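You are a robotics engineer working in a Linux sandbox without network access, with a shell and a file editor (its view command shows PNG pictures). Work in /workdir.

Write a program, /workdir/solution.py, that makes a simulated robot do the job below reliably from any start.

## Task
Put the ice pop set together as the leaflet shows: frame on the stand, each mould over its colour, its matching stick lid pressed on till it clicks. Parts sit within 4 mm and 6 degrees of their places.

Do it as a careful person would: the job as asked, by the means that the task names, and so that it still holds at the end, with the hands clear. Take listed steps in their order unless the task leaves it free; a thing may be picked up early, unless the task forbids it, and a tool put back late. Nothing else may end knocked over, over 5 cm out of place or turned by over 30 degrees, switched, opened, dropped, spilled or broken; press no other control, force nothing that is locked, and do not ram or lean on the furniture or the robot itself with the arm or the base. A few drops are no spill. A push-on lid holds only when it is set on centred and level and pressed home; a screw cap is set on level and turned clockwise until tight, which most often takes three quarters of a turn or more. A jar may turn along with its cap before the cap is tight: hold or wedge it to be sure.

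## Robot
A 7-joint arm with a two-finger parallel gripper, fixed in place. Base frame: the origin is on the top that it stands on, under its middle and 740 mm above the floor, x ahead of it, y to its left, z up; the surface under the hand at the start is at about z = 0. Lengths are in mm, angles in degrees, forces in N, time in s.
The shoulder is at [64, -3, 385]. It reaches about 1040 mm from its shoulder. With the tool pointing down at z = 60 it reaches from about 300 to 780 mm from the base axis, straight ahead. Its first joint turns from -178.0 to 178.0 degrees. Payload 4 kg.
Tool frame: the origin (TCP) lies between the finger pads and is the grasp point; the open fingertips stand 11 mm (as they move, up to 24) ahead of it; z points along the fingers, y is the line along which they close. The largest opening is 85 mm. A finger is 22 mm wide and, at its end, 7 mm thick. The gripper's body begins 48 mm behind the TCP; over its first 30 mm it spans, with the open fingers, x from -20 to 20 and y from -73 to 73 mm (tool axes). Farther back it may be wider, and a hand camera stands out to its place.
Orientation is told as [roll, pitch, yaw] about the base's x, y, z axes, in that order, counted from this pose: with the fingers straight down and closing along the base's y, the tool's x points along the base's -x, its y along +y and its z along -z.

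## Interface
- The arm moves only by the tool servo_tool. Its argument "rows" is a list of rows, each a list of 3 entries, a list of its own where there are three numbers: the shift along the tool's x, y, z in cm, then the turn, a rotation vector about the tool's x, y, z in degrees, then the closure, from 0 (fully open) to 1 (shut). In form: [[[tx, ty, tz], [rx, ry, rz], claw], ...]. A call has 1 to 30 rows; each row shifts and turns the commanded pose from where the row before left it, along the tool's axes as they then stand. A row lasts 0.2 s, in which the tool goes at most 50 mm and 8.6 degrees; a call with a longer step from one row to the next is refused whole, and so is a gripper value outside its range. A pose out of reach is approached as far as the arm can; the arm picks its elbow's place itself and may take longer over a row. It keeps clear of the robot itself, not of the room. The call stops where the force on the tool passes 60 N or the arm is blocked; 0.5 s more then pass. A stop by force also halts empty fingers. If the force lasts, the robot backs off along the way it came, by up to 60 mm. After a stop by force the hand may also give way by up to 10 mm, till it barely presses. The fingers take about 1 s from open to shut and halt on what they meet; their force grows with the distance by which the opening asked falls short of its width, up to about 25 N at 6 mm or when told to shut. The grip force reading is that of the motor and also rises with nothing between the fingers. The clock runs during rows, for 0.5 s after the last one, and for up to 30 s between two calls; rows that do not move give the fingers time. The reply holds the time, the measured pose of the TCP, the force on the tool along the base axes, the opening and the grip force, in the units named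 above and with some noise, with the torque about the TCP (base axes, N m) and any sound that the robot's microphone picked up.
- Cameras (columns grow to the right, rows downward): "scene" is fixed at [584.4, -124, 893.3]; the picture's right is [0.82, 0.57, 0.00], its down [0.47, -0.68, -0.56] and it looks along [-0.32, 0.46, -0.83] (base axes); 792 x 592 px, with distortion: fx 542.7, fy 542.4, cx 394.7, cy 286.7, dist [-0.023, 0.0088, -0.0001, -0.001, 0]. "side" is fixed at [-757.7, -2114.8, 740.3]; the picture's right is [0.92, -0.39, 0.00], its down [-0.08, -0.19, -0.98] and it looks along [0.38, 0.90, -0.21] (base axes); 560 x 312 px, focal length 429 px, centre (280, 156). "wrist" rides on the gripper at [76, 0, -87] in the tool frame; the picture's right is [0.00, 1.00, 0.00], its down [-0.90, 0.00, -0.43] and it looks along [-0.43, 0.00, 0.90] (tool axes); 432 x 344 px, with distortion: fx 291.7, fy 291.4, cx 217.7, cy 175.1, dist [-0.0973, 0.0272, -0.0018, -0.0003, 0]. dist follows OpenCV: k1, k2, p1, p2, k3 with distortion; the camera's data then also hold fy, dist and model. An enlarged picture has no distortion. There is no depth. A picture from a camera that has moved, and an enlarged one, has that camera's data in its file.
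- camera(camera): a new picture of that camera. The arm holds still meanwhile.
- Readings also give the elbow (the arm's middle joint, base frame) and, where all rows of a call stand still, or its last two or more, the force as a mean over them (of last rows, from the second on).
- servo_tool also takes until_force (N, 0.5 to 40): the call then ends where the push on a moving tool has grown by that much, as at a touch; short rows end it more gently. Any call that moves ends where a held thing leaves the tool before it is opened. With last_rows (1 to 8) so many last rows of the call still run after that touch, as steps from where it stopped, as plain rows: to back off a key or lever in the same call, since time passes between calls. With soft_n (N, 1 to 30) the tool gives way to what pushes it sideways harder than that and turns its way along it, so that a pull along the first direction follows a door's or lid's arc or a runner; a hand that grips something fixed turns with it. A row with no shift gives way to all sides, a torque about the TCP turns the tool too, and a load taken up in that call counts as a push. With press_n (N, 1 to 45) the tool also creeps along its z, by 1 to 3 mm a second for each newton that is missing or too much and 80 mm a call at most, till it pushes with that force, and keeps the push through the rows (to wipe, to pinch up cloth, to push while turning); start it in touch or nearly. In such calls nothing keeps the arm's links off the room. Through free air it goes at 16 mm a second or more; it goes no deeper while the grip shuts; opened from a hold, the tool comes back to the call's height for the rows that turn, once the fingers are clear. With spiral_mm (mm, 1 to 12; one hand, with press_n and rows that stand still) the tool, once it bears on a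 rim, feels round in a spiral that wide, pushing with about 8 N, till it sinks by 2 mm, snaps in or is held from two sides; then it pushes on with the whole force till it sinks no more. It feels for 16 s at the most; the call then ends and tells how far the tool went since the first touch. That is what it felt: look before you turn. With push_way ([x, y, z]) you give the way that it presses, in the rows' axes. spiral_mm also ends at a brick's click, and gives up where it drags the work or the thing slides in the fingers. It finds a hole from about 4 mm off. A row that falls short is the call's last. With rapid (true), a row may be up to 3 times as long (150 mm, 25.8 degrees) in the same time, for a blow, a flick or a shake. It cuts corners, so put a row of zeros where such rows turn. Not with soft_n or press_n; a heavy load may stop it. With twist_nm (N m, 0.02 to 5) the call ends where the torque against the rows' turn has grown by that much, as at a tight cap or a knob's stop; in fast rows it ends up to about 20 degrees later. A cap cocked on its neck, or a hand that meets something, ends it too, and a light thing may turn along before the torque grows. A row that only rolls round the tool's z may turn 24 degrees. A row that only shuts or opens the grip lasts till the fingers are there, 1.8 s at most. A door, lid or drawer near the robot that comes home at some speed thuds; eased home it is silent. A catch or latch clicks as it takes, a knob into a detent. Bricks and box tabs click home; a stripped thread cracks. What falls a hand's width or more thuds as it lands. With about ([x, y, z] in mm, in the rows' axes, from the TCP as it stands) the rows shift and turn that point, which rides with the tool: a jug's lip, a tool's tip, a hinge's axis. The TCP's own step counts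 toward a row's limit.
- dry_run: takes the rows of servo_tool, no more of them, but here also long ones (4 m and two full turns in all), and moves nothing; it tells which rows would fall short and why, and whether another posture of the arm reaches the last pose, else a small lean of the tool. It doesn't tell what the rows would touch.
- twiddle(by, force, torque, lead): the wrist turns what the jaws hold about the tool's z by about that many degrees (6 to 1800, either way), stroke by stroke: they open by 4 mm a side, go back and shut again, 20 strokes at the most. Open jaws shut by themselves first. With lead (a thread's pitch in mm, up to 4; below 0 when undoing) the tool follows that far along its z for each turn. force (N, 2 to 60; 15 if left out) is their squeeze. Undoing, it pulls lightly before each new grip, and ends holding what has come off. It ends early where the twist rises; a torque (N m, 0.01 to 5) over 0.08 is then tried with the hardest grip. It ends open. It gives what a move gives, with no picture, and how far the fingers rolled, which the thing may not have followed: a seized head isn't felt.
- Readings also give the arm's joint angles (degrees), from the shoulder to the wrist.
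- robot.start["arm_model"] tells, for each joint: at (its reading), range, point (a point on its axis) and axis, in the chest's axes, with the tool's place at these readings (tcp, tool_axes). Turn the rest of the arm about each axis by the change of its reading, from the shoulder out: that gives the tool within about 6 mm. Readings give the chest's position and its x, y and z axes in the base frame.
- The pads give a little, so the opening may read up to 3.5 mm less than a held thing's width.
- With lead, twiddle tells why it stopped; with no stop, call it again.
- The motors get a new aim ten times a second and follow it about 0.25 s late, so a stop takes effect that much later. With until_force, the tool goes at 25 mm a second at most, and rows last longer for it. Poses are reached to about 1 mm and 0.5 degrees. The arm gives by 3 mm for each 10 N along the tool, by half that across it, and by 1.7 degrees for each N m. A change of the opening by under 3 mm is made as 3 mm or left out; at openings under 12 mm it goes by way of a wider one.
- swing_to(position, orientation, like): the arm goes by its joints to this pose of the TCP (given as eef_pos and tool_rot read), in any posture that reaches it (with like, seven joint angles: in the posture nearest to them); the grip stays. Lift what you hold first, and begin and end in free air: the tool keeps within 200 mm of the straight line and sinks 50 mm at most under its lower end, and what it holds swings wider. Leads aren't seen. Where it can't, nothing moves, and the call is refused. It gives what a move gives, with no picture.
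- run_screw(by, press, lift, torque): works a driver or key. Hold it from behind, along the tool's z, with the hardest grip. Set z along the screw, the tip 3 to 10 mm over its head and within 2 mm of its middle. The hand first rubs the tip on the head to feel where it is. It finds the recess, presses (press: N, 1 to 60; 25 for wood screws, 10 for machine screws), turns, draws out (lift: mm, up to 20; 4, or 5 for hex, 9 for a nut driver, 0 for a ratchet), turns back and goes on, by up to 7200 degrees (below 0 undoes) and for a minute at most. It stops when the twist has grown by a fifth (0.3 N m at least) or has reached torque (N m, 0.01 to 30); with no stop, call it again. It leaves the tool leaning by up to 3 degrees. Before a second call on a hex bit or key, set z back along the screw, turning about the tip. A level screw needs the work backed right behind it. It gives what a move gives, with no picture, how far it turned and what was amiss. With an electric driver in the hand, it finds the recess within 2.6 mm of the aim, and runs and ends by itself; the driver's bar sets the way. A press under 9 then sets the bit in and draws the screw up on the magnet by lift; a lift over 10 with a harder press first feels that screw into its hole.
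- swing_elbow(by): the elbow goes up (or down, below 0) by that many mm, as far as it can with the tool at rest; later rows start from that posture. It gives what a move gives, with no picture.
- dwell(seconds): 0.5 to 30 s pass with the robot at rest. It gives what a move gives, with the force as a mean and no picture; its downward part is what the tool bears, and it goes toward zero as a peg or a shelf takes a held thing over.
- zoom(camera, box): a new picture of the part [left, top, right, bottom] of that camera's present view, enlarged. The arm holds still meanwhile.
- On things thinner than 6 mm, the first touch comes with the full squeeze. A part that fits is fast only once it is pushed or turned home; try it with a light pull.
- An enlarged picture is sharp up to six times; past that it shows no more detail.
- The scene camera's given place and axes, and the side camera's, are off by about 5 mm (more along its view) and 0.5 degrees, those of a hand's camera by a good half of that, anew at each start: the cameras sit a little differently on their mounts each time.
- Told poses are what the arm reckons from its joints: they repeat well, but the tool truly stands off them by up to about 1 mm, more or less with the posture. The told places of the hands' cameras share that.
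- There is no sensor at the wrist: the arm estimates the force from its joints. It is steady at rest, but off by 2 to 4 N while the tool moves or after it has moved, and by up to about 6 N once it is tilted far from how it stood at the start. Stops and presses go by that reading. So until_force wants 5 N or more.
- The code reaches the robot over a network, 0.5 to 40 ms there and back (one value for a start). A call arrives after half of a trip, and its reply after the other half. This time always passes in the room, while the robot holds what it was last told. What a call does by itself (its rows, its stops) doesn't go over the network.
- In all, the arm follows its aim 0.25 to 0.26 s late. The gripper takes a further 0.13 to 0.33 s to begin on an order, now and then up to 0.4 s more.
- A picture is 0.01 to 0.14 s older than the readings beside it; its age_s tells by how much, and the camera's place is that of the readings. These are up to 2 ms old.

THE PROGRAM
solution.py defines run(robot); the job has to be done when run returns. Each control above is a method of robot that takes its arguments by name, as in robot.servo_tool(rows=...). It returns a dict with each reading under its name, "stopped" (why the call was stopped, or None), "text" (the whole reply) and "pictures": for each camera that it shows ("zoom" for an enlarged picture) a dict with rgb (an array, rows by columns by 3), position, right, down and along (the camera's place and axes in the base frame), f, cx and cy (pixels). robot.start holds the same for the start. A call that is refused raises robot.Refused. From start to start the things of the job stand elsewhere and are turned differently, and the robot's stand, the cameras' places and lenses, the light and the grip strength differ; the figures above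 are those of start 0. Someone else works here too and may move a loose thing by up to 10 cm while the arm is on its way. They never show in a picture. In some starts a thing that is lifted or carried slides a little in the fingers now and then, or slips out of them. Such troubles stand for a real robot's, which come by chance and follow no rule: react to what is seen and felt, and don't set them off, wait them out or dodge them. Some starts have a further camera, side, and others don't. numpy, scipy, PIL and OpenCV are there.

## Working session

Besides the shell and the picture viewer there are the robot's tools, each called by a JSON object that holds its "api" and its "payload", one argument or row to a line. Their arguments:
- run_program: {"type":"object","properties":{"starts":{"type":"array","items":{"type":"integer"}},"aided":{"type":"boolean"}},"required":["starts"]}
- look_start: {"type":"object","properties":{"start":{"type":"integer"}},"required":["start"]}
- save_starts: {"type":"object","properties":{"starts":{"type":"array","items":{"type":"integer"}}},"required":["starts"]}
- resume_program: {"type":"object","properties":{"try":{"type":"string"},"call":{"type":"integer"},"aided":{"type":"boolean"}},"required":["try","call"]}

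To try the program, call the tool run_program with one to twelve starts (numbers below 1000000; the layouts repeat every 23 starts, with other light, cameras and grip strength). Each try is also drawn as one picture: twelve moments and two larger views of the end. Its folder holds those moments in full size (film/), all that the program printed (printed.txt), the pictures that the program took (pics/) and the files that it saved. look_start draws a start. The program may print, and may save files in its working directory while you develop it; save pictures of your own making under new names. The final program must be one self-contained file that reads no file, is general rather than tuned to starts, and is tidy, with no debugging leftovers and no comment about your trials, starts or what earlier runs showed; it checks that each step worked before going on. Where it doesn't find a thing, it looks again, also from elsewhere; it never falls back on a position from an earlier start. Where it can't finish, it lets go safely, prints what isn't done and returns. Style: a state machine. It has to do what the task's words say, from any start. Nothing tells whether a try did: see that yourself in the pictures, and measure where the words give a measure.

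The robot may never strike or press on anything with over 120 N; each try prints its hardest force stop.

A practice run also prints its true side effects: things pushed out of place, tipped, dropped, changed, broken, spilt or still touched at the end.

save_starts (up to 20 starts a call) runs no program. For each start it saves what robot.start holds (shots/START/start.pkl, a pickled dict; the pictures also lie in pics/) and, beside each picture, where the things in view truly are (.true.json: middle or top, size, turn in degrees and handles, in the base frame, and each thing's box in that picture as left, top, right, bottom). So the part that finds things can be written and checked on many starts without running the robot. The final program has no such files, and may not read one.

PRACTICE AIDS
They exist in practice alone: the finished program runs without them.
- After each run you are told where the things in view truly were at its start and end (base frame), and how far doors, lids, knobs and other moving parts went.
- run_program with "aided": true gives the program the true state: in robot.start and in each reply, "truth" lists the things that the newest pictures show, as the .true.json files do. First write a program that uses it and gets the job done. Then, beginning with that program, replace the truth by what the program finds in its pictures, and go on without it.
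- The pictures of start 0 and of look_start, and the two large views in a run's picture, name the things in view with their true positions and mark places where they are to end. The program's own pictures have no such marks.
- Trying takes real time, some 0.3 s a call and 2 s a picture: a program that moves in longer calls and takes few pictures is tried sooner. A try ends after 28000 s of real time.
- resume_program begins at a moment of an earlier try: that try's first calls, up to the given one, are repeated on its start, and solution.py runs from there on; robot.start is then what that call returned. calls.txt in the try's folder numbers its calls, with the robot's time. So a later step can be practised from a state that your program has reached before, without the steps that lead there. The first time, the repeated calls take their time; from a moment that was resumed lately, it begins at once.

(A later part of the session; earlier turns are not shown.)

```bash
cd /workdir && cat src/60_job.py dev/hook.py
```

```text
# --------------------------------------------------------------------------- the state machine

MOST_SETBACKS = 12      # for one part
SNAP_LIMIT = 52.0       # the hardest press on a lid
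IN_JAWS = (2, 0.3, 4, 0.3, 2, 0.3)      # spreads for a held part, in the tool's axes
SLID_IN_JAWS = (6, 0.3, 6, 0.3, 8, 0.3)


class Job:
    """Each state is a method that returns the next one; a Setback leads to recover."""

    def __init__(self, robot):
        self.robot, self.arm, self.world = robot, Arm(robot), World()
        self.cameras = {"wrist": Camera(), "scene": Camera()}
        self.eye = inverse(self.arm.T) @ told_place(robot.start["pictures"]["wrist"])
        self.first_views = [self.view_of(robot.start, name) for name in self.cameras]
        self.part = self.move = self.origin = None
        self.held = self.held_bias = None       # the held part's pose in the tool's axes
        self.tries = self.inspections = self.setbacks = 0

    def run(self):
        state = self.unwind
        while state is not None:
            try:
                state = state()
            except (Setback, self.robot.Refused) as setback:
                print(f"{state.__name__}: {setback}")
                self.setbacks += 1
                state = self.recover if self.setbacks < 80 else None
        left = [part.name for part in self.world.parts if not part.done or part.T is None]
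        print("Not done: " + ", ".join(left) if left else "The ice pop set is put together.")

    # ---- looking and travelling

    def view_of(self, reply, camera):
        """The hand camera's place is reckoned from the tool's, so that what it sees agrees with the fingers."""
        picture = reply["pictures"][camera]
        told = self.arm.T @ self.eye if camera == "wrist" else told_place(picture)
        return View(picture, self.cameras[camera], told, self.arm.screens())

    def look(self, camera="wrist"):
        view = self.view_of(self.robot.camera(camera=camera), camera)
        if self.held is not None:
            self.part.T = self.arm.T @ self.held
        if camera == "wrist" and self.world.board is not None:
            self.world.notice_changes(view, None if self.held is None else self.part)
        return view

    def airspace(self):
        """What the empty hand keeps clear of: all that is known, and wherever a part could have been put."""
        return self.world.obstacles() + [Box((-2000, -2000, 0), (2000, 2000, HIGHEST_PART))]

    def travel(self, target):
        if self.held is None:
            opening = round(max(self.arm.width, WIDEST * (1 - self.arm.claw)))
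            legs = route(self.arm.aim, target, hand_skin(opening), self.airspace())
        else:
            skin = loaded_skin(self.part.shape, inverse(self.held), self.move.grip.width)
            legs = route(self.arm.aim, target, skin, self.world.obstacles(self.part))
        if legs is None:
            raise Setback("there is no free way")
        for leg in legs:
            self.arm.move(leg)

    def aimed(self, point, distance, lean, spin):
        """A tool pose from which the hand camera sees a point well above the fingers."""
        T = pose_of(heading(point - SHOULDER), 0, 0, *lean, spin)
        T[:3, 3] = point - T[:3, :3] @ apply(self.eye, distance * unit(np.array([0, -0.14, 1])))
        return T

    def is_free(self, T):
        return strain(T) < math.inf and clearance(apply(T, hand_skin(85)), self.airspace()) > 15

    def look_around(self, point, distance, count, part=None):
        """Views of a point from different sides."""
        leans = [(0, 0)] + [tilt * towards(a)[:2] for tilt in (20, 40, 58) for a in range(0, 360, 45)]
        poses = [self.aimed(point, distance, lean, spin) for lean in leans for spin in range(-100, 101, 40)]
        around = point + Box((-15, -15, 0), (15, 15, 30)).corners()
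        screens = [box for box in self.world.obstacles(part) if 8 < box.distance(point) < 300]
        options = []
        for T in poses:
            eye = (T @ self.eye)[:3, 3]
            slant = angle_between(eye - point, UP)
            if slant < 60 and strain(T) < math.inf:
                options.append((strain(T) + 0.4 * max(slant, 15) + 60 * hidden_by(screens, eye, around).mean(), T, eye))
        views = []

        def cost(option):
            alike = sum(max(0, 36 - angle_between(option[2] - point, view.eye - point)) for view in views)
            return option[0] + 3 * alike + 0.08 * gap(option[1], self.arm.aim)[1]

        self.arm.claw = 0.0
        for _ in range(count):
            T = next((T for _, T, _ in sorted(options, key=cost) if self.is_free(T)), None)
            if T is not None:
                self.travel(T)
                views.append(self.look())
        return views

    def sweep(self, part):
        """Wide views: of where the part last was, from the scene camera, then of all the table."""
        if part.last is not None:
            yield from self.look_around(part.middle() * (1, 1, 0) + (0, 0, 50), 380, 1, part)
        yield self.look("scene")
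        for x, y in ((0, 0), (0, 300), (0, -300), (200, 450), (-220, 400), (0, 550), (-250, 100), (220, -350)):
            yield from self.look_around(apply(self.world.board, (x, y, 30)), 480, 1, part)
        yield self.look("scene")

    def hints(self, part, view):
        """Places at which a view suggests a part."""
        if part is self.world.frame:
            fits = [self.world.fit(part, T, [view], LOOSE, 12)
                    for z in (28, 60) for T in frame_guesses(view, z, self.world.board[:3, 3])[:3]]
            best = max(fits, key=lambda fit: fit.points)
            return [best.T[:3, 3]] if best.support > 0.35 else []
        spots = [(view.on_level(pixel, 45), area) for pixel, area in self.world.stain(part, view).blobs]
        return [point for point, area in spots if point is not None and 250 < area / view.scale(point) ** 2 < 7000
                and (np.abs(apply(inverse(self.world.board), point)[:2]) < (420, 650)).all()][:2]

    def search(self, part):
        tried = []
        for view in self.sweep(part):
            for hint in self.hints(part, view):
                if sum(np.linalg.norm(hint - other) < 50 for other in tried) < 2:
                    tried.append(hint)
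                    views = self.look_around(hint, 330 if part is self.world.frame else 250, 3, part)
                    if len(views) > 1 and any(self.world.recognise(part, views, anyhow) for anyhow in (False, True)):
                        return True
        return False

    # ---- getting to know the table

    def unwind(self):
        """Rise, and roll the wrist back towards the middle of its range."""
        arm, spin = self.arm, posture(self.arm.aim)[5]
        if abs(spin) > 120 and spin * arm.joints[6] < 0:
            spin -= math.copysign(360, spin)
        risen = lifted(arm.aim, max(0.0, 340 - arm.aim[2, 3]))
        unwound = pose(rotation_of((0, 0, np.clip(spin, -90, 90) - spin)) @ risen[:3, :3], risen[:3, 3])
        arm.move(glide(arm.aim, risen, 40) + glide(risen, unwound, 40))
        return self.find_stand

    def find_stand(self):
        world, views = self.world, self.first_views
        for azimuth in (35, 0, 70, -35, -70, None):
            for view in views:
                T, slots = find_stand(view, STAND_TOP)
                if T is not None:
                    world.stand, world.stand_pose = Stand(slots), T
                    world.lay_out()
                    return self.calibrate
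            if azimuth is not None:
                self.arm.move(swing(self.arm.aim, pose_of(azimuth, 370, 380, 0, 0, 0)))
                views = [self.look(name) for name in self.cameras]
        return None

    def calibrate(self):
        """Views of the stand with the hand turned and leant tell where the hand camera truly sits."""
        world, views = self.world, []
        for lean, spin in (((0, 0), 80), ((28, 8), 20), ((0, 8), -70), ((-28, 8), -10)):
            poses = (self.aimed(world.stand_pose[:3, 3], distance, lean, spin) for distance in (260, 300, 350))
            T = next(filter(self.is_free, poses), None)
            if T is not None:
                self.travel(T)
                views.append(self.look())
        sightings = [(T, slots) for T, slots in (find_stand(view, STAND_TOP) for view in views) if T is not None]
        if sightings:
            world.stand_pose, world.stand = sightings[0][0], Stand(sightings[0][1])
        T, support = calibrate(self.cameras["wrist"], world.stand, world.stand_pose, views)
        if len(views) < 3 or support < 0.6:
            self.cameras["wrist"].mount = np.eye(4)
            raise Setback("the stand's patches were not made out")
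        world.stand_pose = T
        world.lay_out()
        return self.survey

    def survey(self):
        world, views = self.world, []
        for x, y, distance, count in ((40, -230, 380, 2), (105, 0, 330, 2), (-40, 290, 400, 2), (130, 330, 420, 2)):
            views += self.look_around(apply(world.board, (x, y, 45)), distance, count)
        leaflet = find_leaflet(views, world.board @ shift(x=208))
        world.leaflet = leaflet.T if leaflet.support > 0.4 else None
        for part in (world.frame, *world.lids.values(), *world.moulds.values()):
            world.recognise(part, views[2:4] if part is world.frame else views)
        return self.choose

    # ---- one part after the other

    def choose(self):
        """Find what is lost, then take up the first part that is not in its place."""
        world = self.world
        for part in world.parts:
            if part.T is None and part.setbacks < MOST_SETBACKS:
                self.part = part
                if not self.search(part):
                    part.setbacks += MOST_SETBACKS // 2
                part.done = part.done and self.in_place(part)
                return self.choose
        for part in world.parts:
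            base = world.base(part)
            if not part.done and part.setbacks < MOST_SETBACKS and (base is None or base.done):
                self.part = part
                return self.plan
        return self.inspect

    def in_place(self, part, distance=3.0, angle=4.0):
        world = self.world
        base = world.base(part)
        if part.T is None or (base is not None and base.T is None):
            return False
        if part.shape is LID:
            if not part.clicked:
                return False
            distance, angle = 8.0, 10.0
        goal = nearest_twin(world.goal(part), part.T)
        centre = shift(*part.shape.centre)
        off, turned = gap(goal @ centre, part.T @ centre)
        return off < distance and turned < angle

    def plan(self):
        part = self.part
        if self.in_place(part):
            part.done = True
            return self.choose
        self.move = Planner(self.world, part).next_move()
        if self.move is None:
            part.setbacks += 2
            raise Setback(f"no way to move the {part.name} was found")
        return self.approach

    def approach(self):
        """Come over the part and make sure that it is still there."""
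        part, move = self.part, self.move
        self.arm.claw = 1 - move.opening / WIDEST
        self.travel(lifted(move.pick, HOVER))
        view = self.look()
        if any(other.T is None and other.setbacks < MOST_SETBACKS for other in self.world.parts):
            return self.choose
        fit = self.world.fit(part, part.T, [view], EXACT)
        if fit.support < 0.5:
            raise Setback(f"the {part.name} is not where it was")
        distance, angle = gap(fit.T, part.T)
        move.pick, part.T = fit.T @ inverse(part.T) @ move.pick, fit.T
        if distance > 4 or angle > 5:
            part.setbacks += 0.25
            return self.choose
        return self.take

    def take(self):
        arm, part, move = self.arm, self.part, self.move
        arm.open(move.opening)
        arm.move(glide(arm.aim, lifted(move.pick, HOVER - 10), 10))
        if arm.feel_down(move.pick) and arm.T[2, 3] - move.pick[2, 3] > 3:
            raise Setback(f"the fingers met something on the way to the {part.name}")
        error = inverse(arm.T) @ move.pick
        arm.close()
        if not -4.5 < arm.width - move.grip.width < 2.5:
            raise Setback(f"the jaws did not close on the {part.name}")
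        self.origin, self.tries = part.T, 0
        self.held = shift(error[0, 3], 0, error[2, 3]) @ turn(y=vector_of(error[:3, :3])[1]) @ inverse(move.grip.T)
        fit = self.fit_in_hand(self.look(), self.held, IN_JAWS)
        bias = inverse(fit.T) @ arm.T @ self.held
        plausible = fit.support > 0.75 and np.less(gap(fit.T, arm.T @ self.held), (4, 2)).all()
        self.held_bias = bias if plausible else np.eye(4)
        return self.carry

    def fit_in_hand(self, view, held, spread):
        return self.world.fit(self.part, self.arm.T @ held, [view], spread, 6, self.arm.T[:3, :3])

    def sight_held(self, view):
        """Bring up to date the held part's pose, for it may have slid or turned between the pads."""
        fit = self.fit_in_hand(view, self.held, IN_JAWS)
        if fit.support < 0.7 or not self.move.grip.firm:
            pinch = shift(z=fingertip(self.arm.width) - 8)
            guesses = [shift(z=z) @ pinch @ turn(y=angle) @ inverse(pinch) @ self.held
                       for z in (-8, 0, 8) for angle in range(-60, 61, 15)]
            slid = max((self.fit_in_hand(view, guess, SLID_IN_JAWS) for guess in guesses), key=merit)
            if slid.support > 0.88 and slid.points > 1.6 * fit.points:
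                fit = slid
        if fit.support > 0.5:
            self.held = inverse(self.arm.T) @ fit.T @ self.held_bias
        self.part.T = self.arm.T @ self.held

    def seat(self):
        """The tool's pose with the held part at its target."""
        return self.move.target @ inverse(self.held)

    def carry(self):
        """Bring the part over its target, and look at both."""
        part, rise = self.part, self.part.shape.entry + 12
        self.travel(lifted(self.seat(), rise))
        view = self.look()
        before = self.seat()
        self.sight_held(view)
        if self.move.final:
            self.sight_target(view)
        width = self.move.grip.width
        if gap(before, self.seat())[1] > 6 and Planner(self.world, part).effort(self.seat(), width, width, rise) == math.inf:
            raise Setback(f"the {part.name} has turned in the jaws")
        self.arm.move(glide(self.arm.aim, lifted(self.seat(), rise - 4), 10))
        return self.lower

    def sight_target(self, view):
        """Bring up to date the pose of what receives the held part."""
        world, part = self.world, self.part
        if part is not world.frame:
            fit = world.fit(world.frame, world.frame.T, [view], EXACT, 4)
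            if fit.support > 0.6:
                world.frame.T = fit.T
        self.move.target = nearest_twin(world.goal(part), self.move.target)

    def lower(self):
        arm, part, seat, final = self.arm, self.part, self.seat(), self.move.final
        slack = {FRAME: 4.5, MOULD: 14, LID: 5.5}[part.shape] if final else 25
        arm.heard = ""
        arm.feel_down(lifted(seat, -OVERSHOOT))
        if final and self.holds() and arm.T[2, 3] - seat[2, 3] > slack:
            arm.feel_around(9, 4)
            if arm.T[2, 3] > seat[2, 3] + 1:
                arm.feel_down(lifted(arm.aim, seat[2, 3] - OVERSHOOT - arm.aim[2, 3]))
        if not self.holds():
            raise Setback(f"the {part.name} slipped out")
        if arm.T[2, 3] - seat[2, 3] > slack and "snap" not in arm.heard:
            raise Setback(f"the {part.name} did not go down to its place")
        return self.press if final and part.shape is LID else self.release

    def holds(self):
        return self.held is not None and self.arm.width > self.move.grip.width - 6

    def press(self):
        """Press the lid in small steps until it clicks, keeping the yielding arm on its line."""
        arm = self.arm
        line, start, free = arm.T[:3, 3].copy(), arm.aim, min(arm.force[2], 3.0)
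        while "snap" not in arm.heard and arm.force[2] - free < SNAP_LIMIT and arm.aim[2, 3] > line[2] - 36:
            if arm.send([shift(*0.7 * (line - arm.T[:3, 3])[:2], -2.5) @ arm.aim]):
                break
        eased = lifted(start, arm.T[2, 3] + 0.5 - start[2, 3])
        arm.send(glide(arm.aim, eased, 8))
        return self.release

    def release(self):
        arm, part, move = self.arm, self.part, self.move
        part.T, part.clicked, self.held = move.target, "snap" in arm.heard, None
        part.setbacks += 0.5
        arm.open(move.grip.width + RELEASE_GAP)
        arm.move(glide(arm.aim, lifted(arm.aim, HOVER + 5), 25))
        if part.shape is LID and not move.final:
            part.lose()
            return self.choose
        return self.check

    def check(self):
        """See where the part has come to rest."""
        part = self.part
        view = self.look()
        fit = None if part.T is None else self.world.fit(part, part.T, [view], EXACT)
        if fit is None or fit.support < 0.5:
            raise Setback(f"the {part.name} is not as it was set down")
        part.T = fit.T
        return self.choose

    def recover(self):
        """After a setback: go on with what is still held; else let go, rise and look anew."""
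        arm, part = self.arm, self.part
        if part is not None:
            part.setbacks += 1
        if self.holds():
            self.tries += 1
            if self.tries < 5:
                arm.move(glide(arm.aim, lifted(arm.aim, 12), 10))
                return self.carry if self.tries == 1 else self.replan
            arm.feel_down(lifted(arm.aim, -arm.aim[2, 3]))
        if self.held is not None:
            part.T, self.held = arm.T @ self.held, None
        elif self.move is not None and gap(arm.T, self.move.pick)[0] < HOVER - 5:
            part.failed_picks.append(self.move.pick)
        if arm.claw == 1:
            arm.open(arm.width + RELEASE_GAP)
        if arm.aim[2, 3] < 170:
            arm.move(glide(arm.aim, lifted(arm.aim, min(70, 180 - arm.aim[2, 3])), 25))
        if part is None:
            return self.unwind if self.setbacks < 4 else None
        part.lose()
        return self.choose

    def replan(self):
        """The held part will not go to its target: leave it where it can be taken anew."""
        move, planner = self.move, Planner(self.world, self.part)
        picks = [(0, Grip(inverse(self.held), move.grip.width, 0, False), self.arm.aim, move.opening)]
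        self.move = ((self.tries == 2 and planner.onwards(picks)) or planner.laid_down(picks)
                     or dataclasses.replace(move, target=self.origin, final=False))
        return self.carry

    def inspect(self):
        """A last look at the whole set, which leaves the hand clear above it."""
        world = self.world
        self.inspections += 1
        views = self.look_around(apply(world.stand_pose, (0, 0, 70)), 320, 3)
        doubtful = False
        for part in world.parts:
            if part.done and part.T is not None and not world.covered(part):
                fit = world.fit(part, part.T, views, (3, 3, 3, 2, 2, 3), 4)
                if fit.support > 0.45:
                    part.T = fit.T
                if fit.support <= 0.45 or not self.in_place(part, 4, 6):
                    part.lose()
            doubtful |= part.done and part.T is None
        return self.choose if doubtful and self.inspections < 3 else None


def run(robot):
    Job(robot).run()


# ======== development hook (not part of the final program)
import pickle as _pk, time as _time, traceback as _tb
_LOG=[]
def print(*a): _LOG.append(' '.join(map(str,a))); open('log.txt','a').write(_LOG[-1]+'\n')
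class _Spy:
    def __init__(s,robot): s._r=robot; s.start=robot.start; s.Refused=robot.Refused; s.n=0; s.truth={}; s.ever={}; s.current=None; s.t=0; s.note(robot.start)
    def note(s,r):
        s.t=r.get('t',s.t)
        if 'truth' in r and r.get('pictures'):
            tr=r['truth']; s.truth={t['name']:t for t in (tr['things'] if isinstance(tr,dict) else tr)}
            for k,t in s.truth.items():
                o=s.ever.get(k)
                if o and k!=s.current and np.linalg.norm(np.subtract(o['centre'],t['centre']))>6: print(f"      #{s.n} ! MOVED {k} {o['centre']} y{o['yaw']} t{o['tilt']} -> {t['centre']} y{t['yaw']} t{t['tilt']}")
                s.ever[k]=t
    def __getattr__(s,k):
        f=getattr(s._r,k)
        def g(**kw):
            s.n+=1; r=f(**kw); s.note(r)
            odd={a:b for a,b in r.items() if a not in s.start and a not in('mean force','truth','stopped') and not a.startswith(('joints allow','stopped in row'))}
            if k!='camera' and (odd or (r['stopped'] and 'as much as was asked' not in r['stopped'])): print(f'      #{s.n} !',(r['stopped'] or '')[:150],str(odd)[:250],r['eef_pos'],r['force'],r['grip_width'])
            return r
        return g
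def _name(p): return 'white frame' if p.colour is None else p.colour+(' pop mould' if p.shape is MOULD else ' stick lid')
def _err(spy,p,T=None):
    T=p.T if T is None else T
    if T is None: return 'lost'
    c=apply(T,{FRAME:(0,0,6),MOULD:(0,0,42.5),LID:(0,0,-14)}[p.shape]); t=spy.truth.get(_name(p))
    s=f'{np.round(c,1)} y{heading(T[:3,0]):.1f} t{angle_between(T[:3,2],UP):.1f}'
    if t: s+=f" ERR {np.round(c-t['centre'],1)} {(heading(T[:3,0])-t['yaw']+90)%180-90:.1f} tilt {t['tilt']}"
    return s
def _six(T): return np.round(np.r_[T[:3,3],vector_of(T[:3,:3])],1)
def run(robot):
    np.set_printoptions(suppress=True,linewidth=200)
    spy=_Spy(robot); job=Job(spy); w=job.world; fits=[]; views=[]
    of=w.fit
    def fit(*a,**k):
        f=of(*a,**k); fits.append(f); return f
    w.fit=fit
    ol=job.look
    def look(*a):
        before={p.name for p in w.parts if p.T is not None}
        v=ol(*a); v.call=spy.n
        gone=before-{p.name for p in w.parts if p.T is not None}
        if gone: print(f'      #{spy.n} gone',gone)
        views.append(dict(call=spy.n,cam=a[0] if a else 'wrist',told=v.told,focal=v.focal,middle=v.middle,dist=v.dist,rgb=np.clip(v.rgb,0,255).astype(np.uint8),tool=job.arm.T,width=job.arm.width,mount=v.camera.mount,parts={p.name:(p.T,p.last) for p in w.parts},held=job.held,part=job.part and job.part.name,truth=spy.truth,stand=w.stand_pose,slots=w.stand and w.stand.slots,board=w.board,leaflet=w.leaflet))
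        return v
    job.look=look
    om=job.arm.move
    def move(poses):
        try: om(poses)
        except Setback: print(f'      #{spy.n} ! move off {np.round(job.arm.T[:3,3]-poses[-1][:3,3],1)} {gap(job.arm.T,poses[-1])[1]:.1f} joints {job.arm.joints} F {job.arm.force}'); raise
    job.arm.move=move
    def spied(name):
        f=getattr(job,name)
        def g():
            spy.current=_name(job.part) if job.part and name not in('plan','approach') else None; del fits[:]; t0=_time.process_time(); n0=spy.n; h0=job.held
            nxt=f(); p=job.part; s=''
            sup=' '.join(f'{x.support:.2f}/{x.seen:.2f}' for x in (fits[-3:] if name!='carry' else fits[:1]+fits[1:][-1:]))
            if name=='calibrate': s=f"{job.arm.joints} stand {_six(w.stand_pose)} mount {_six(job.cameras['wrist'].mount)} true {spy.truth.get('steel stand',{}).get('centre')}"
            if name=='survey': s=f"leaflet {None if w.leaflet is None else _six(inverse(w.board)@w.leaflet)}\n"+'\n'.join(f'      {q.name} {_err(spy,q)}' for q in w.parts)
            if name=='choose' and spy.n>n0: s=f'{p.name} {_err(spy,p)} {sup}'
            if name=='replan' or (name=='plan' and nxt.__name__=='approach'): m=job.move; s=f"{p.name} w{m.grip.width} lean{angle_between(m.grip.T[:3,2],-UP):.0f} open{m.opening} c{m.cost:.0f} final {m.final} {np.round(m.target[:3,3])}"
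            if name in('approach','check'): s=f'{_err(spy,p)} {sup}'
            if name=='take': s=f'w{job.arm.width} bias {_six(job.held@inverse(job.held_bias)@inverse(job.held))} {sup}'
            if name=='carry': s=f'slid {_six(job.held@inverse(h0))} {_err(spy,p,views[-1]["tool"]@job.held)} {sup}'
            if name=='lower': s=f'left {np.round(job.arm.T[:3,3]-job.seat()[:3,3],1)} F {job.arm.force}'
            if name=='press': s=f'{spy.n-n0} calls {job.arm.heard} left {np.round(job.arm.T[:3,3]-job.seat()[:3,3],1)}'
            if name=='inspect': s='\n'.join(f'      {q.name} {_err(spy,q)}' for q in w.parts)+' '+' '.join(f'{x.support:.2f}' for x in fits)
            if s: print(f'#{spy.n} {spy.t:.0f}s cpu{_time.process_time()-t0:.0f} {name} {s}')
            return nxt
        g.__name__=name; setattr(job,name,g)
    for n in 'find_stand calibrate survey choose plan approach take carry lower press release check recover replan inspect'.split(): spied(n)
    try: job.run()
    except Exception: print(_tb.format_exc())
    import builtins; builtins.print(_LOG[-1])
    _pk.dump(views,open('views.pkl','wb'))
```

{"api": "run_program", "payload": {
  "starts": [13,6,3,14,15,16,17,20,22,101,202,303],
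  "aided": true
}}

```text
start 13: the program ran to its end; ended at 370 s after 268 calls; force stops 0; side effects: none; picture: runs/011_start13/film.png
truly, at the start (base frame, mm): white frame middle [455.0, 320.0, 34.0], turned -90.0 degrees; red pop mould middle [369.0, 693.0, 57.0], turned -172.0 degrees; orange pop mould middle [263.0, 700.0, 57.0], turned -90.0 degrees; yellow pop mould middle [451.0, 727.0, 57.0], turned -178.0 degrees; green pop mould middle [336.0, 556.0, 57.0], turned -113.0 degrees; blue pop mould middle [481.0, 590.0, 57.0], turned -160.0 degrees; purple pop mould middle [211.0, 549.0, 57.0], turned -23.0 degrees; red stick lid middle [295.0, 0.0, 66.0], turned -90.0 degrees; orange stick lid middle [445.0, 85.0, 66.0], turned -90.0 degrees; yellow stick lid middle [370.0, 85.0, 66.0], turned -90.0 degrees; green stick lid middle [445.0, 0.0, 66.0], turned -90.0 degrees; blue stick lid middle [295.0, 85.0, 66.0], turned -90.0 degrees; purple stick lid middle [370.0, 0.0, 66.0], turned -90.0 degrees; leaflet middle [661.0, 298.0, 133.0], turned -91.0 degrees; grey prep board middle [350.0, 320.0, 36.0], turned -90.0 degrees
truly, at the end (base frame, mm): white frame middle [276.0, 319.0, 72.0], turned -90.0 degrees; red pop mould middle [313.0, 387.0, 65.0], turned -90.0 degrees; orange pop mould middle [312.0, 320.0, 65.0], turned -90.0 degrees; yellow pop mould middle [311.0, 252.0, 65.0], turned 90.0 degrees; green pop mould middle [240.0, 386.0, 65.0], turned -90.0 degrees; blue pop mould middle [239.0, 320.0, 65.0], turned -90.0 degrees; purple pop mould middle [241.0, 250.0, 65.0], turned -90.0 degrees; red stick lid middle [313.0, 387.0, 94.0], turned -90.0 degrees; orange stick lid middle [312.0, 320.0, 94.0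], turned -90.0 degrees; yellow stick lid middle [311.0, 252.0, 94.0], turned -90.0 degrees; green stick lid middle [240.0, 386.0, 94.0], turned 90.0 degrees; blue stick lid middle [239.0, 320.0, 94.0], turned -90.0 degrees; purple stick lid middle [241.0, 250.0, 94.0], turned -90.0 degrees; grey prep board middle [350.0, 320.0, 36.0], turned -90.0 degrees; steel stand middle [275.0, 320.0, 43.0], turned -90.0 degrees; leaflet middle [661.0, 298.0, 133.0], turned -91.0 degrees
The ice pop set is put together.

start 6: the program ran to its end; ended at 443 s after 346 calls; force stops 0; side effects: none; picture: runs/011_start6/film.png
truly, at the start (base frame, mm): white frame middle [619.0, 46.0, 34.0], turned -135.0 degrees; red pop mould middle [725.0, 272.0, 57.0], turned -135.0 degrees; orange pop mould middle [603.0, 393.0, 57.0], turned 62.0 degrees; yellow pop mould middle [635.0, 269.0, 57.0], turned 35.0 degrees; green pop mould middle [788.0, 433.0, 57.0], turned 29.0 degrees; blue pop mould middle [964.0, 189.0, 11.0], turned 58.0 degrees; purple pop mould middle [672.0, 325.0, 57.0], turned -135.0 degrees; red stick lid middle [279.0, -67.0, 66.0], turned -135.0 degrees; orange stick lid middle [445.0, -113.0, 66.0], turned -135.0 degrees; yellow stick lid middle [392.0, -60.0, 66.0], turned -135.0 degrees; green stick lid middle [385.0, -173.0, 66.0], turned -135.0 degrees; blue stick lid middle [339.0, -7.0, 66.0], turned -135.0 degrees; purple stick lid middle [332.0, -120.0, 66.0], turned -135.0 degrees; leaflet middle [713.0, -146.0, 133.0], turned -133.0 degrees; grey prep board middle [544.0, 120.0, 36.0], turned -135.0 degrees; steel stand middle [491.0, 173.0, 43.0], turned -135.0 degrees
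truly, at the end (base frame, mm): white frame middle [492.0, 173.0, 72.0], turned -135.0 degrees; red pop mould middle [566.0, 195.0, 65.0], turned -135.0 degrees; orange pop mould middle [519.0, 148.0, 65.0], turned 45.0 degrees; yellow pop mould middle [470.0, 99.0, 65.0], turned 45.0 degrees; green pop mould middle [516.0, 248.0, 65.0], turned 45.0 degrees; blue pop mould middle [468.0, 199.0, 65.0], turned -135.0 degrees; purple pop mould middle [419.0, 149.0, 65.0], turned -135.0 degrees; red stick lid middle [566.0, 195.0, 94.0], turned -135.0 degrees; orange stick lid middle [519.0, 148.0, 94.0], turned -135.0 degrees; yellow stick lid middle [470.0, 99.0, 94.0], turned -135.0 degrees; green stick lid middle [516.0, 248.0, 94.0], turned -135.0 degrees; blue stick lid middle [468.0, 199.0, 94.0], turned -135.0 degrees; purple stick lid middle [419.0, 149.0, 94.0], turned -135.0 degrees; steel stand middle [492.0, 173.0, 43.0], turned -135.0 degrees; grey prep board middle [545.0, 120.0, 36.0], turned -135.0 degrees
The ice pop set is put together.

start 3: the program ran to its end; ended at 369 s after 266 calls; force stops 0; side effects: none; picture: runs/011_start3/film.png
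truly, at the start (base frame, mm): white frame middle [455.0, 220.0, 34.0], turned -90.0 degrees; red pop mould middle [370.0, 455.0, 57.0], turned -90.0 degrees; orange pop mould middle [196.0, 472.0, 57.0], turned -137.0 degrees; yellow pop mould middle [526.0, 459.0, 57.0], turned 162.0 degrees; green pop mould middle [438.0, 601.0, 57.0], turned -74.0 degrees; blue pop mould middle [336.0, 617.0, 57.0], turned 61.0 degrees; purple pop mould middle [261.0, 617.0, 57.0], turned -142.0 degrees; red stick lid middle [295.0, -100.0, 66.0], turned -90.0 degrees; orange stick lid middle [445.0, -15.0, 66.0], turned -90.0 degrees; yellow stick lid middle [370.0, -15.0, 66.0], turned -90.0 degrees; green stick lid middle [445.0, -100.0, 66.0], turned -90.0 degrees; blue stick lid middle [295.0, -15.0, 66.0], turned -90.0 degrees; purple stick lid middle [370.0, -100.0, 66.0], turned -90.0 degrees; steel stand middle [275.0, 220.0, 43.0], turned -90.0 degrees
truly, at the end (base frame, mm): white frame middle [274.0, 221.0, 72.0], turned -90.0 degrees; red pop mould middle [310.0, 287.0, 65.0], turned -90.0 degrees; orange pop mould middle [309.0, 219.0, 65.0], turned -90.0 degrees; yellow pop mould middle [312.0, 153.0, 65.0], turned -90.0 degrees; green pop mould middle [239.0, 290.0, 65.0], turned -90.0 degrees; blue pop mould middle [239.0, 221.0, 65.0], turned 90.0 degrees; purple pop mould middle [238.0, 153.0, 65.0], turned -90.0 degrees; red stick lid middle [310.0, 287.0, 94.0], turned 90.0 degrees; orange stick lid middle [309.0, 219.0, 94.0], turned 91.0 degrees; yellow stick lid middle [312.0, 153.0, 94.0], turned 91.0 degrees; green stick lid middle [239.0, 290.0, 94.0], turned 90.0 degrees; blue stick lid middle [239.0, 221.0, 94.0], turned -89.0 degrees;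 purple stick lid middle [238.0, 153.0, 94.0], turned 90.0 degrees; steel stand middle [275.0, 220.0, 43.0], turned -90.0 degrees; grey prep board middle [350.0, 220.0, 36.0], turned -90.0 degrees; leaflet middle [663.0, 222.0, 133.0], turned -89.0 degrees
The ice pop set is put together.

start 14: the program ran to its end; ended at 373 s after 270 calls; force stops 0; side effects: none; picture: runs/011_start14/film.png
truly, at the start (base frame, mm): white frame middle [455.0, 320.0, 34.0], turned -90.0 degrees; red pop mould middle [407.0, 613.0, 57.0], turned 91.0 degrees; orange pop mould middle [232.0, 572.0, 57.0], turned 11.0 degrees; yellow pop mould middle [432.0, 677.0, 57.0], turned -178.0 degrees; green pop mould middle [496.0, 708.0, 57.0], turned -177.0 degrees; blue pop mould middle [328.0, 707.0, 57.0], turned -87.0 degrees; purple pop mould middle [253.0, 482.0, 57.0], turned 16.0 degrees; red stick lid middle [295.0, 0.0, 66.0], turned -90.0 degrees; orange stick lid middle [445.0, 85.0, 66.0], turned -90.0 degrees; yellow stick lid middle [370.0, 85.0, 66.0], turned -90.0 degrees; green stick lid middle [445.0, 0.0, 66.0], turned -90.0 degrees; blue stick lid middle [295.0, 85.0, 66.0], turned -90.0 degrees; purple stick lid middle [370.0, 0.0, 66.0], turned -90.0 degrees; steel stand middle [275.0, 320.0, 43.0], turned -90.0 degrees; grey prep board middle [350.0, 320.0, 36.0], turned -90.0 degrees; leaflet middle [650.0, 353.0, 133.0], turned -90.0 degrees
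truly, at the end (base frame, mm): white frame middle [276.0, 319.0, 72.0], turned -90.0 degrees; red pop mould middle [311.0, 388.0, 65.0], turned 90.0 degrees; orange pop mould middle [313.0, 319.0, 65.0], turned 90.0 degrees; yellow pop mould middle [313.0, 252.0, 65.0], turned 90.0 degrees; green pop mould middle [240.0, 386.0, 65.0], turned 90.0 degrees; blue pop mould middle [240.0, 319.0, 65.0], turned -90.0 degrees; purple pop mould middle [240.0, 253.0, 65.0], turned 90.0 degrees; red stick lid middle [311.0, 388.0, 94.0], turned -90.0 degrees; orange stick lid middle [313.0, 319.0, 94.0], turned -91.0 degrees; yellow stick lid middle [313.0, 252.0, 94.0], turned -90.0 degrees; green stick lid middle [240.0, 386.0, 94.0], turned 90.0 degrees; blue stick lid middle [240.0, 319.0, 94.0], turned -90.0 degrees; purple stick lid middle [240.0, 253.0, 94.0], turned -90.0 degrees; grey prep board middle [350.0, 320.0, 36.0], turned -90.0 degrees; steel stand middle [275.0, 320.0, 43.0], turned -90.0 degrees; leaflet middle [650.0, 353.0, 133.0], turned -90.0 degrees
The ice pop set is put together.

start 15: the program ran to its end; ended at 339 s after 270 calls; force stops 0; side effects: none; picture: runs/011_start15/film.png
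truly, at the start (base frame, mm): white frame middle [455.0, 370.0, 34.0], turned -90.0 degrees; red pop mould middle [496.0, 709.0, 57.0], turned -159.0 degrees; orange pop mould middle [222.0, 683.0, 57.0], turned 8.0 degrees; yellow pop mould middle [384.0, 775.0, 57.0], turned -98.0 degrees; green pop mould middle [505.0, 761.0, 57.0], turned 154.0 degrees; blue pop mould middle [331.0, 670.0, 57.0], turned -130.0 degrees; purple pop mould middle [207.0, 543.0, 57.0], turned 43.0 degrees; red stick lid middle [295.0, 50.0, 66.0], turned -90.0 degrees; orange stick lid middle [445.0, 135.0, 66.0], turned -90.0 degrees; yellow stick lid middle [370.0, 135.0, 66.0], turned -90.0 degrees; green stick lid middle [445.0, 50.0, 66.0], turned -90.0 degrees; blue stick lid middle [295.0, 135.0, 66.0], turned -90.0 degrees; purple stick lid middle [370.0, 50.0, 66.0], turned -90.0 degrees; leaflet middle [653.0, 349.0, 133.0], turned -93.0 degrees; grey prep board middle [350.0, 370.0, 36.0], turned -90.0 degrees; steel stand middle [275.0, 370.0, 43.0], turned -90.0 degrees
truly, at the end (base frame, mm): white frame middle [276.0, 370.0, 72.0], turned -90.0 degrees; red pop mould middle [311.0, 438.0, 65.0], turned -90.0 degrees; orange pop mould middle [312.0, 371.0, 65.0], turned 90.0 degrees; yellow pop mould middle [313.0, 301.0, 65.0], turned -90.0 degrees; green pop mould middle [240.0, 437.0, 65.0], turned 90.0 degrees; blue pop mould middle [240.0, 370.0, 65.0], turned -90.0 degrees; purple pop mould middle [240.0, 302.0, 65.0], turned 90.0 degrees; red stick lid middle [311.0, 438.0, 94.0], turned -89.0 degrees; orange stick lid middle [312.0, 371.0, 94.0], turned -89.0 degrees; yellow stick lid middle [313.0, 301.0, 94.0], turned -90.0 degrees; green stick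 lid middle [240.0, 437.0, 94.0], turned -90.0 degrees; blue stick lid middle [240.0, 370.0, 94.0], turned -90.0 degrees; purple stick lid middle [240.0, 302.0, 94.0], turned -90.0 degrees; steel stand middle [275.0, 370.0, 43.0], turned -90.0 degrees; grey prep board middle [350.0, 370.0, 36.0], turned -90.0 degrees
The ice pop set is put together.

start 16: the program ran to its end; ended at 591 s after 406 calls; force stops 0; side effects: none; picture: runs/011_start16/film.png
truly, at the start (base frame, mm): white frame middle [455.0, 320.0, 34.0], turned -90.0 degrees; red pop mould middle [511.0, 585.0, 57.0], turned 92.0 degrees; orange pop mould middle [224.0, 539.0, 57.0], turned 147.0 degrees; yellow pop mould middle [445.0, 555.0, 57.0], turned -90.0 degrees; green pop mould middle [502.0, 711.0, 57.0], turned 133.0 degrees; blue pop mould middle [321.0, 673.0, 57.0], turned 151.0 degrees; purple pop mould middle [295.0, 555.0, 57.0], turned -90.0 degrees; red stick lid middle [295.0, 0.0, 66.0], turned -90.0 degrees; orange stick lid middle [445.0, 85.0, 66.0], turned -90.0 degrees; yellow stick lid middle [370.0, 85.0, 66.0], turned -90.0 degrees; green stick lid middle [445.0, 0.0, 66.0], turned -90.0 degrees; blue stick lid middle [295.0, 85.0, 66.0], turned -90.0 degrees; purple stick lid middle [370.0, 0.0, 66.0], turned -90.0 degrees; steel stand middle [275.0, 320.0, 43.0], turned -90.0 degrees; grey prep board middle [350.0, 320.0, 36.0], turned -90.0 degrees
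truly, at the end (base frame, mm): white frame middle [276.0, 320.0, 72.0], turned -90.0 degrees; red pop mould middle [312.0, 388.0, 65.0], turned 91.0 degrees; orange pop mould middle [312.0, 321.0, 65.0], turned 90.0 degrees; yellow pop mould middle [312.0, 252.0, 65.0], turned -90.0 degrees; green pop mould middle [240.0, 388.0, 65.0], turned 90.0 degrees; blue pop mould middle [241.0, 319.0, 65.0], turned 90.0 degrees; purple pop mould middle [239.0, 253.0, 65.0], turned -90.0 degrees; red stick lid middle [312.0, 388.0, 94.0], turned -88.0 degrees; orange stick lid middle [312.0, 321.0, 94.0], turned -89.0 degrees; yellow stick lid middle [312.0, 252.0, 94.0], turned -90.0 degrees; green stick lid middle [240.0, 388.0, 94.0], turned 90.0 degrees; blue stick lid middle [241.0, 319.0, 94.0], turned -90.0 degrees; purple stick lid middle [239.0, 253.0, 94.0], turned 90.0 degrees; grey prep board middle [350.0, 320.0, 36.0], turned -90.0 degrees; steel stand middle [275.0, 320.0, 43.0], turned -90.0 degrees; leaflet middle [663.0, 266.0, 133.0], turned -89.0 degrees
The ice pop set is put together.

start 17: the program ran to its end; ended at 366 s after 268 calls; force stops 0; side effects: none; picture: runs/011_start17/film.png
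truly, at the start (base frame, mm): white frame middle [455.0, 220.0, 34.0], turned -90.0 degrees; red pop mould middle [406.0, 614.0, 57.0], turned 30.0 degrees; orange pop mould middle [208.0, 446.0, 57.0], turned 123.0 degrees; yellow pop mould middle [497.0, 620.0, 57.0], turned 128.0 degrees; green pop mould middle [307.0, 624.0, 57.0], turned -92.0 degrees; blue pop mould middle [493.0, 473.0, 57.0], turned -106.0 degrees; purple pop mould middle [204.0, 567.0, 57.0], turned 153.0 degrees; red stick lid middle [295.0, -100.0, 66.0], turned -90.0 degrees; orange stick lid middle [445.0, -15.0, 66.0], turned -90.0 degrees; yellow stick lid middle [370.0, -15.0, 66.0], turned -90.0 degrees; green stick lid middle [445.0, -100.0, 66.0], turned -90.0 degrees; blue stick lid middle [295.0, -15.0, 66.0], turned -90.0 degrees; purple stick lid middle [370.0, -100.0, 66.0], turned -90.0 degrees; steel stand middle [275.0, 220.0, 43.0], turned -90.0 degrees; grey prep board middle [350.0, 220.0, 36.0], turned -90.0 degrees
truly, at the end (base frame, mm): white frame middle [274.0, 220.0, 72.0], turned -90.0 degrees; red pop mould middle [312.0, 289.0, 65.0], turned 90.0 degrees; orange pop mould middle [312.0, 220.0, 65.0], turned 90.0 degrees; yellow pop mould middle [311.0, 151.0, 65.0], turned 90.0 degrees; green pop mould middle [239.0, 289.0, 65.0], turned -90.0 degrees; blue pop mould middle [237.0, 222.0, 65.0], turned -90.0 degrees; purple pop mould middle [239.0, 152.0, 65.0], turned 90.0 degrees; red stick lid middle [312.0, 289.0, 94.0], turned 90.0 degrees; orange stick lid middle [312.0, 220.0, 94.0], turned 90.0 degrees; yellow stick lid middle [311.0, 151.0, 94.0], turned 90.0 degrees; green stick lid middle [239.0, 289.0, 94.0], turned 89.0 degrees; blue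 stick lid middle [237.0, 222.0, 94.0], turned -91.0 degrees; purple stick lid middle [239.0, 152.0, 94.0], turned 89.0 degrees; steel stand middle [275.0, 220.0, 43.0], turned -90.0 degrees; grey prep board middle [350.0, 220.0, 36.0], turned -90.0 degrees; leaflet middle [657.0, 271.0, 133.0], turned -89.0 degrees
The ice pop set is put together.

start 20: the program ran to its end; ended at 359 s after 283 calls; force stops 0; side effects: none; picture: runs/011_start20/film.png
truly, at the start (base frame, mm): white frame middle [455.0, 320.0, 34.0], turned -90.0 degrees; red pop mould middle [418.0, 556.0, 57.0], turned -89.0 degrees; orange pop mould middle [236.0, 637.0, 57.0], turned -158.0 degrees; yellow pop mould middle [488.0, 714.0, 57.0], turned 46.0 degrees; green pop mould middle [389.0, 689.0, 57.0], turned -9.0 degrees; blue pop mould middle [519.0, 615.0, 57.0], turned 43.0 degrees; purple pop mould middle [229.0, 693.0, 57.0], turned 179.0 degrees; red stick lid middle [295.0, 0.0, 66.0], turned -90.0 degrees; orange stick lid middle [445.0, 85.0, 66.0], turned -90.0 degrees; yellow stick lid middle [370.0, 85.0, 66.0], turned -90.0 degrees; green stick lid middle [445.0, 0.0, 66.0], turned -90.0 degrees; blue stick lid middle [295.0, 85.0, 66.0], turned -90.0 degrees; purple stick lid middle [370.0, 0.0, 66.0], turned -90.0 degrees; steel stand middle [275.0, 320.0, 43.0], turned -90.0 degrees
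truly, at the end (base frame, mm): white frame middle [276.0, 320.0, 72.0], turned -90.0 degrees; red pop mould middle [312.0, 387.0, 65.0], turned -90.0 degrees; orange pop mould middle [312.0, 320.0, 65.0], turned -90.0 degrees; yellow pop mould middle [311.0, 251.0, 65.0], turned 90.0 degrees; green pop mould middle [241.0, 388.0, 65.0], turned -90.0 degrees; blue pop mould middle [241.0, 319.0, 65.0], turned 90.0 degrees; purple pop mould middle [241.0, 251.0, 65.0], turned 90.0 degrees; red stick lid middle [312.0, 387.0, 94.0], turned -90.0 degrees; orange stick lid middle [312.0, 320.0, 94.0], turned -90.0 degrees; yellow stick lid middle [311.0, 251.0, 94.0], turned -90.0 degrees; green stick lid middle [241.0, 388.0, 94.0], turned -90.0 degrees; blue stick lid middle [241.0, 319.0, 94.0], turned -90.0 degrees; purple stick lid middle [241.0, 251.0, 94.0], turned -90.0 degrees; grey prep board middle [350.0, 320.0, 36.0], turned -90.0 degrees; steel stand middle [275.0, 320.0, 43.0], turned -90.0 degrees; leaflet middle [646.0, 316.0, 133.0], turned -91.0 degrees
The ice pop set is put together.

start 22: the program ran to its end; ended at 388 s after 318 calls; force stops 0; side effects: none; picture: runs/011_start22/film.png
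truly, at the start (base frame, mm): white frame middle [455.0, 370.0, 34.0], turned -90.0 degrees; red pop mould middle [303.0, 536.0, 57.0], turned 92.0 degrees; orange pop mould middle [209.0, 530.0, 57.0], turned -160.0 degrees; yellow pop mould middle [497.0, 601.0, 57.0], turned 51.0 degrees; green pop mould middle [421.0, 768.0, 57.0], turned -90.0 degrees; blue pop mould middle [495.0, 666.0, 57.0], turned -162.0 degrees; purple pop mould middle [237.0, 598.0, 57.0], turned -13.0 degrees; red stick lid middle [295.0, 50.0, 66.0], turned -90.0 degrees; orange stick lid middle [445.0, 135.0, 66.0], turned -90.0 degrees; yellow stick lid middle [370.0, 135.0, 66.0], turned -90.0 degrees; green stick lid middle [445.0, 50.0, 66.0], turned -90.0 degrees; blue stick lid middle [295.0, 135.0, 66.0], turned -90.0 degrees; purple stick lid middle [370.0, 50.0, 66.0], turned -90.0 degrees; steel stand middle [275.0, 370.0, 43.0], turned -90.0 degrees; grey prep board middle [350.0, 370.0, 36.0], turned -90.0 degrees; leaflet middle [652.0, 399.0, 133.0], turned -87.0 degrees
truly, at the end (base frame, mm): white frame middle [276.0, 371.0, 72.0], turned -90.0 degrees; red pop mould middle [311.0, 439.0, 65.0], turned 90.0 degrees; orange pop mould middle [312.0, 372.0, 65.0], turned -90.0 degrees; yellow pop mould middle [311.0, 303.0, 65.0], turned -90.0 degrees; green pop mould middle [240.0, 439.0, 65.0], turned -90.0 degrees; blue pop mould middle [239.0, 370.0, 65.0], turned -90.0 degrees; purple pop mould middle [239.0, 304.0, 65.0], turned 90.0 degrees; red stick lid middle [311.0, 439.0, 94.0], turned -90.0 degrees; orange stick lid middle [312.0, 372.0, 94.0], turned -90.0 degrees; yellow stick lid middle [311.0, 303.0, 94.0], turned -90.0 degrees; green stick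 lid middle [240.0, 439.0, 94.0], turned -90.0 degrees; blue stick lid middle [239.0, 370.0, 94.0], turned -89.0 degrees; purple stick lid middle [239.0, 304.0, 94.0], turned -90.0 degrees; grey prep board middle [350.0, 370.0, 36.0], turned -90.0 degrees; steel stand middle [275.0, 370.0, 43.0], turned -90.0 degrees; leaflet middle [652.0, 399.0, 133.0], turned -87.0 degrees
The ice pop set is put together.

start 101: the program ran to its end; ended at 433 s after 335 calls; force stops 0; side effects: none; picture: runs/011_start101/film.png
truly, at the start (base frame, mm): white frame middle [455.0, 320.0, 34.0], turned -90.0 degrees; red pop mould middle [311.0, 706.0, 57.0], turned 56.0 degrees; orange pop mould middle [244.0, 683.0, 57.0], turned -45.0 degrees; yellow pop mould middle [608.0, 542.0, 11.0], turned 82.0 degrees; green pop mould middle [336.0, 618.0, 57.0], turned 77.0 degrees; blue pop mould middle [422.0, 790.0, 11.0], turned 174.0 degrees; purple pop mould middle [204.0, 550.0, 57.0], turned -67.0 degrees; red stick lid middle [295.0, 0.0, 66.0], turned -90.0 degrees; orange stick lid middle [445.0, 85.0, 66.0], turned -90.0 degrees; yellow stick lid middle [370.0, 85.0, 66.0], turned -90.0 degrees; green stick lid middle [445.0, 0.0, 66.0], turned -90.0 degrees; blue stick lid middle [295.0, 85.0, 66.0], turned -90.0 degrees; purple stick lid middle [370.0, 0.0, 66.0], turned -90.0 degrees; steel stand middle [275.0, 320.0, 43.0], turned -90.0 degrees; grey prep board middle [350.0, 320.0, 36.0], turned -90.0 degrees; leaflet middle [660.0, 261.0, 133.0], turned -91.0 degrees
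truly, at the end (base frame, mm): white frame middle [276.0, 321.0, 72.0], turned -90.0 degrees; red pop mould middle [313.0, 389.0, 65.0], turned 90.0 degrees; orange pop mould middle [312.0, 322.0, 65.0], turned -90.0 degrees; yellow pop mould middle [312.0, 253.0, 65.0], turned 90.0 degrees; green pop mould middle [239.0, 390.0, 65.0], turned 90.0 degrees; blue pop mould middle [240.0, 321.0, 65.0], turned 90.0 degrees; purple pop mould middle [239.0, 254.0, 65.0], turned -90.0 degrees; red stick lid middle [313.0, 389.0, 94.0], turned -90.0 degrees; orange stick lid middle [312.0, 322.0, 94.0], turned -90.0 degrees; yellow stick lid middle [312.0, 253.0, 94.0], turned -90.0 degrees; green stick lid middle [239.0, 390.0, 94.0], turned 91.0 degrees; blue stick lid middle [240.0, 321.0, 94.0], turned -90.0 degrees; purple stick lid middle [239.0, 254.0, 94.0], turned -90.0 degrees; grey prep board middle [350.0, 320.0, 36.0], turned -90.0 degrees; steel stand middle [275.0, 320.0, 43.0], turned -90.0 degrees; leaflet middle [660.0, 261.0, 133.0], turned -91.0 degrees
The ice pop set is put together.

start 202: the program ran to its end; ended at 451 s after 327 calls; force stops 0; side effects: none; picture: runs/011_start202/film.png
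truly, at the start (base frame, mm): white frame middle [405.0, 270.0, 34.0], turned -90.0 degrees; red pop mould middle [345.0, 632.0, 57.0], turned 100.0 degrees; orange pop mould middle [234.0, 447.0, 57.0], turned 132.0 degrees; yellow pop mould middle [395.0, 505.0, 57.0], turned -90.0 degrees; green pop mould middle [533.0, 571.0, 11.0], turned -79.0 degrees; blue pop mould middle [282.0, 618.0, 57.0], turned 58.0 degrees; purple pop mould middle [189.0, 524.0, 57.0], turned 150.0 degrees; red stick lid middle [245.0, -50.0, 66.0], turned -90.0 degrees; orange stick lid middle [395.0, 35.0, 66.0], turned -90.0 degrees; yellow stick lid middle [320.0, 35.0, 66.0], turned -90.0 degrees; green stick lid middle [395.0, -50.0, 66.0], turned -90.0 degrees; blue stick lid middle [245.0, 35.0, 66.0], turned -90.0 degrees; purple stick lid middle [320.0, -50.0, 66.0], turned -90.0 degrees; steel stand middle [225.0, 270.0, 43.0], turned -90.0 degrees; grey prep board middle [300.0, 270.0, 36.0], turned -90.0 degrees; leaflet middle [604.0, 304.0, 133.0], turned -88.0 degrees
truly, at the end (base frame, mm): white frame middle [226.0, 270.0, 72.0], turned -90.0 degrees; red pop mould middle [262.0, 337.0, 65.0], turned 90.0 degrees; orange pop mould middle [261.0, 269.0, 65.0], turned 90.0 degrees; yellow pop mould middle [262.0, 201.0, 65.0], turned -90.0 degrees; green pop mould middle [189.0, 337.0, 65.0], turned -90.0 degrees; blue pop mould middle [192.0, 271.0, 65.0], turned 90.0 degrees; purple pop mould middle [190.0, 201.0, 65.0], turned 90.0 degrees; red stick lid middle [262.0, 337.0, 94.0], turned 90.0 degrees; orange stick lid middle [261.0, 269.0, 94.0], turned -90.0 degrees; yellow stick lid middle [262.0, 201.0, 94.0], turned -90.0 degrees; green stick lid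 middle [189.0, 337.0, 94.0], turned 91.0 degrees; blue stick lid middle [192.0, 271.0, 94.0], turned -89.0 degrees; purple stick lid middle [190.0, 201.0, 94.0], turned 91.0 degrees; steel stand middle [226.0, 270.0, 43.0], turned -90.0 degrees; grey prep board middle [300.0, 270.0, 36.0], turned -90.0 degrees; leaflet middle [604.0, 304.0, 133.0], turned -88.0 degrees
The ice pop set is put together.

start 303: the program ran to its end; ended at 374 s after 284 calls; force stops 0; side effects: none; picture: runs/011_start303/film.png
truly, at the start (base frame, mm): white frame middle [455.0, 320.0, 34.0], turned -90.0 degrees; red pop mould middle [495.0, 581.0, 57.0], turned 102.0 degrees; orange pop mould middle [252.0, 543.0, 57.0], turned 88.0 degrees; yellow pop mould middle [506.0, 647.0, 57.0], turned 100.0 degrees; green pop mould middle [384.0, 689.0, 57.0], turned 23.0 degrees; blue pop mould middle [466.0, 699.0, 57.0], turned -174.0 degrees; purple pop mould middle [219.0, 599.0, 57.0], turned 166.0 degrees; red stick lid middle [295.0, 0.0, 66.0], turned -90.0 degrees; orange stick lid middle [445.0, 85.0, 66.0], turned -90.0 degrees; yellow stick lid middle [370.0, 85.0, 66.0], turned -90.0 degrees; green stick lid middle [445.0, 0.0, 66.0], turned -90.0 degrees; blue stick lid middle [295.0, 85.0, 66.0], turned -90.0 degrees; purple stick lid middle [370.0, 0.0, 66.0], turned -90.0 degrees; steel stand middle [275.0, 320.0, 43.0], turned -90.0 degrees; grey prep board middle [350.0, 320.0, 36.0], turned -90.0 degrees
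truly, at the end (base frame, mm): white frame middle [275.0, 319.0, 72.0], turned -90.0 degrees; red pop mould middle [311.0, 388.0, 65.0], turned 90.0 degrees; orange pop mould middle [311.0, 320.0, 65.0], turned 90.0 degrees; yellow pop mould middle [311.0, 251.0, 65.0], turned 90.0 degrees; green pop mould middle [240.0, 387.0, 65.0], turned 90.0 degrees; blue pop mould middle [240.0, 321.0, 65.0], turned 90.0 degrees; purple pop mould middle [239.0, 252.0, 65.0], turned 90.0 degrees; red stick lid middle [311.0, 388.0, 94.0], turned -90.0 degrees; orange stick lid middle [311.0, 320.0, 94.0], turned -89.0 degrees; yellow stick lid middle [311.0, 251.0, 94.0], turned -90.0 degrees; green stick lid middle [240.0, 387.0, 94.0], turned -89.0 degrees; blue stick lid middle [240.0, 321.0, 94.0], turned -89.0 degrees; purple stick lid middle [239.0, 252.0, 94.0], turned -90.0 degrees; grey prep board middle [350.0, 320.0, 36.0], turned -90.0 degrees; steel stand middle [275.0, 320.0, 43.0], turned -90.0 degrees; leaflet middle [654.0, 337.0, 133.0], turned -91.0 degrees
The ice pop set is put together.
```

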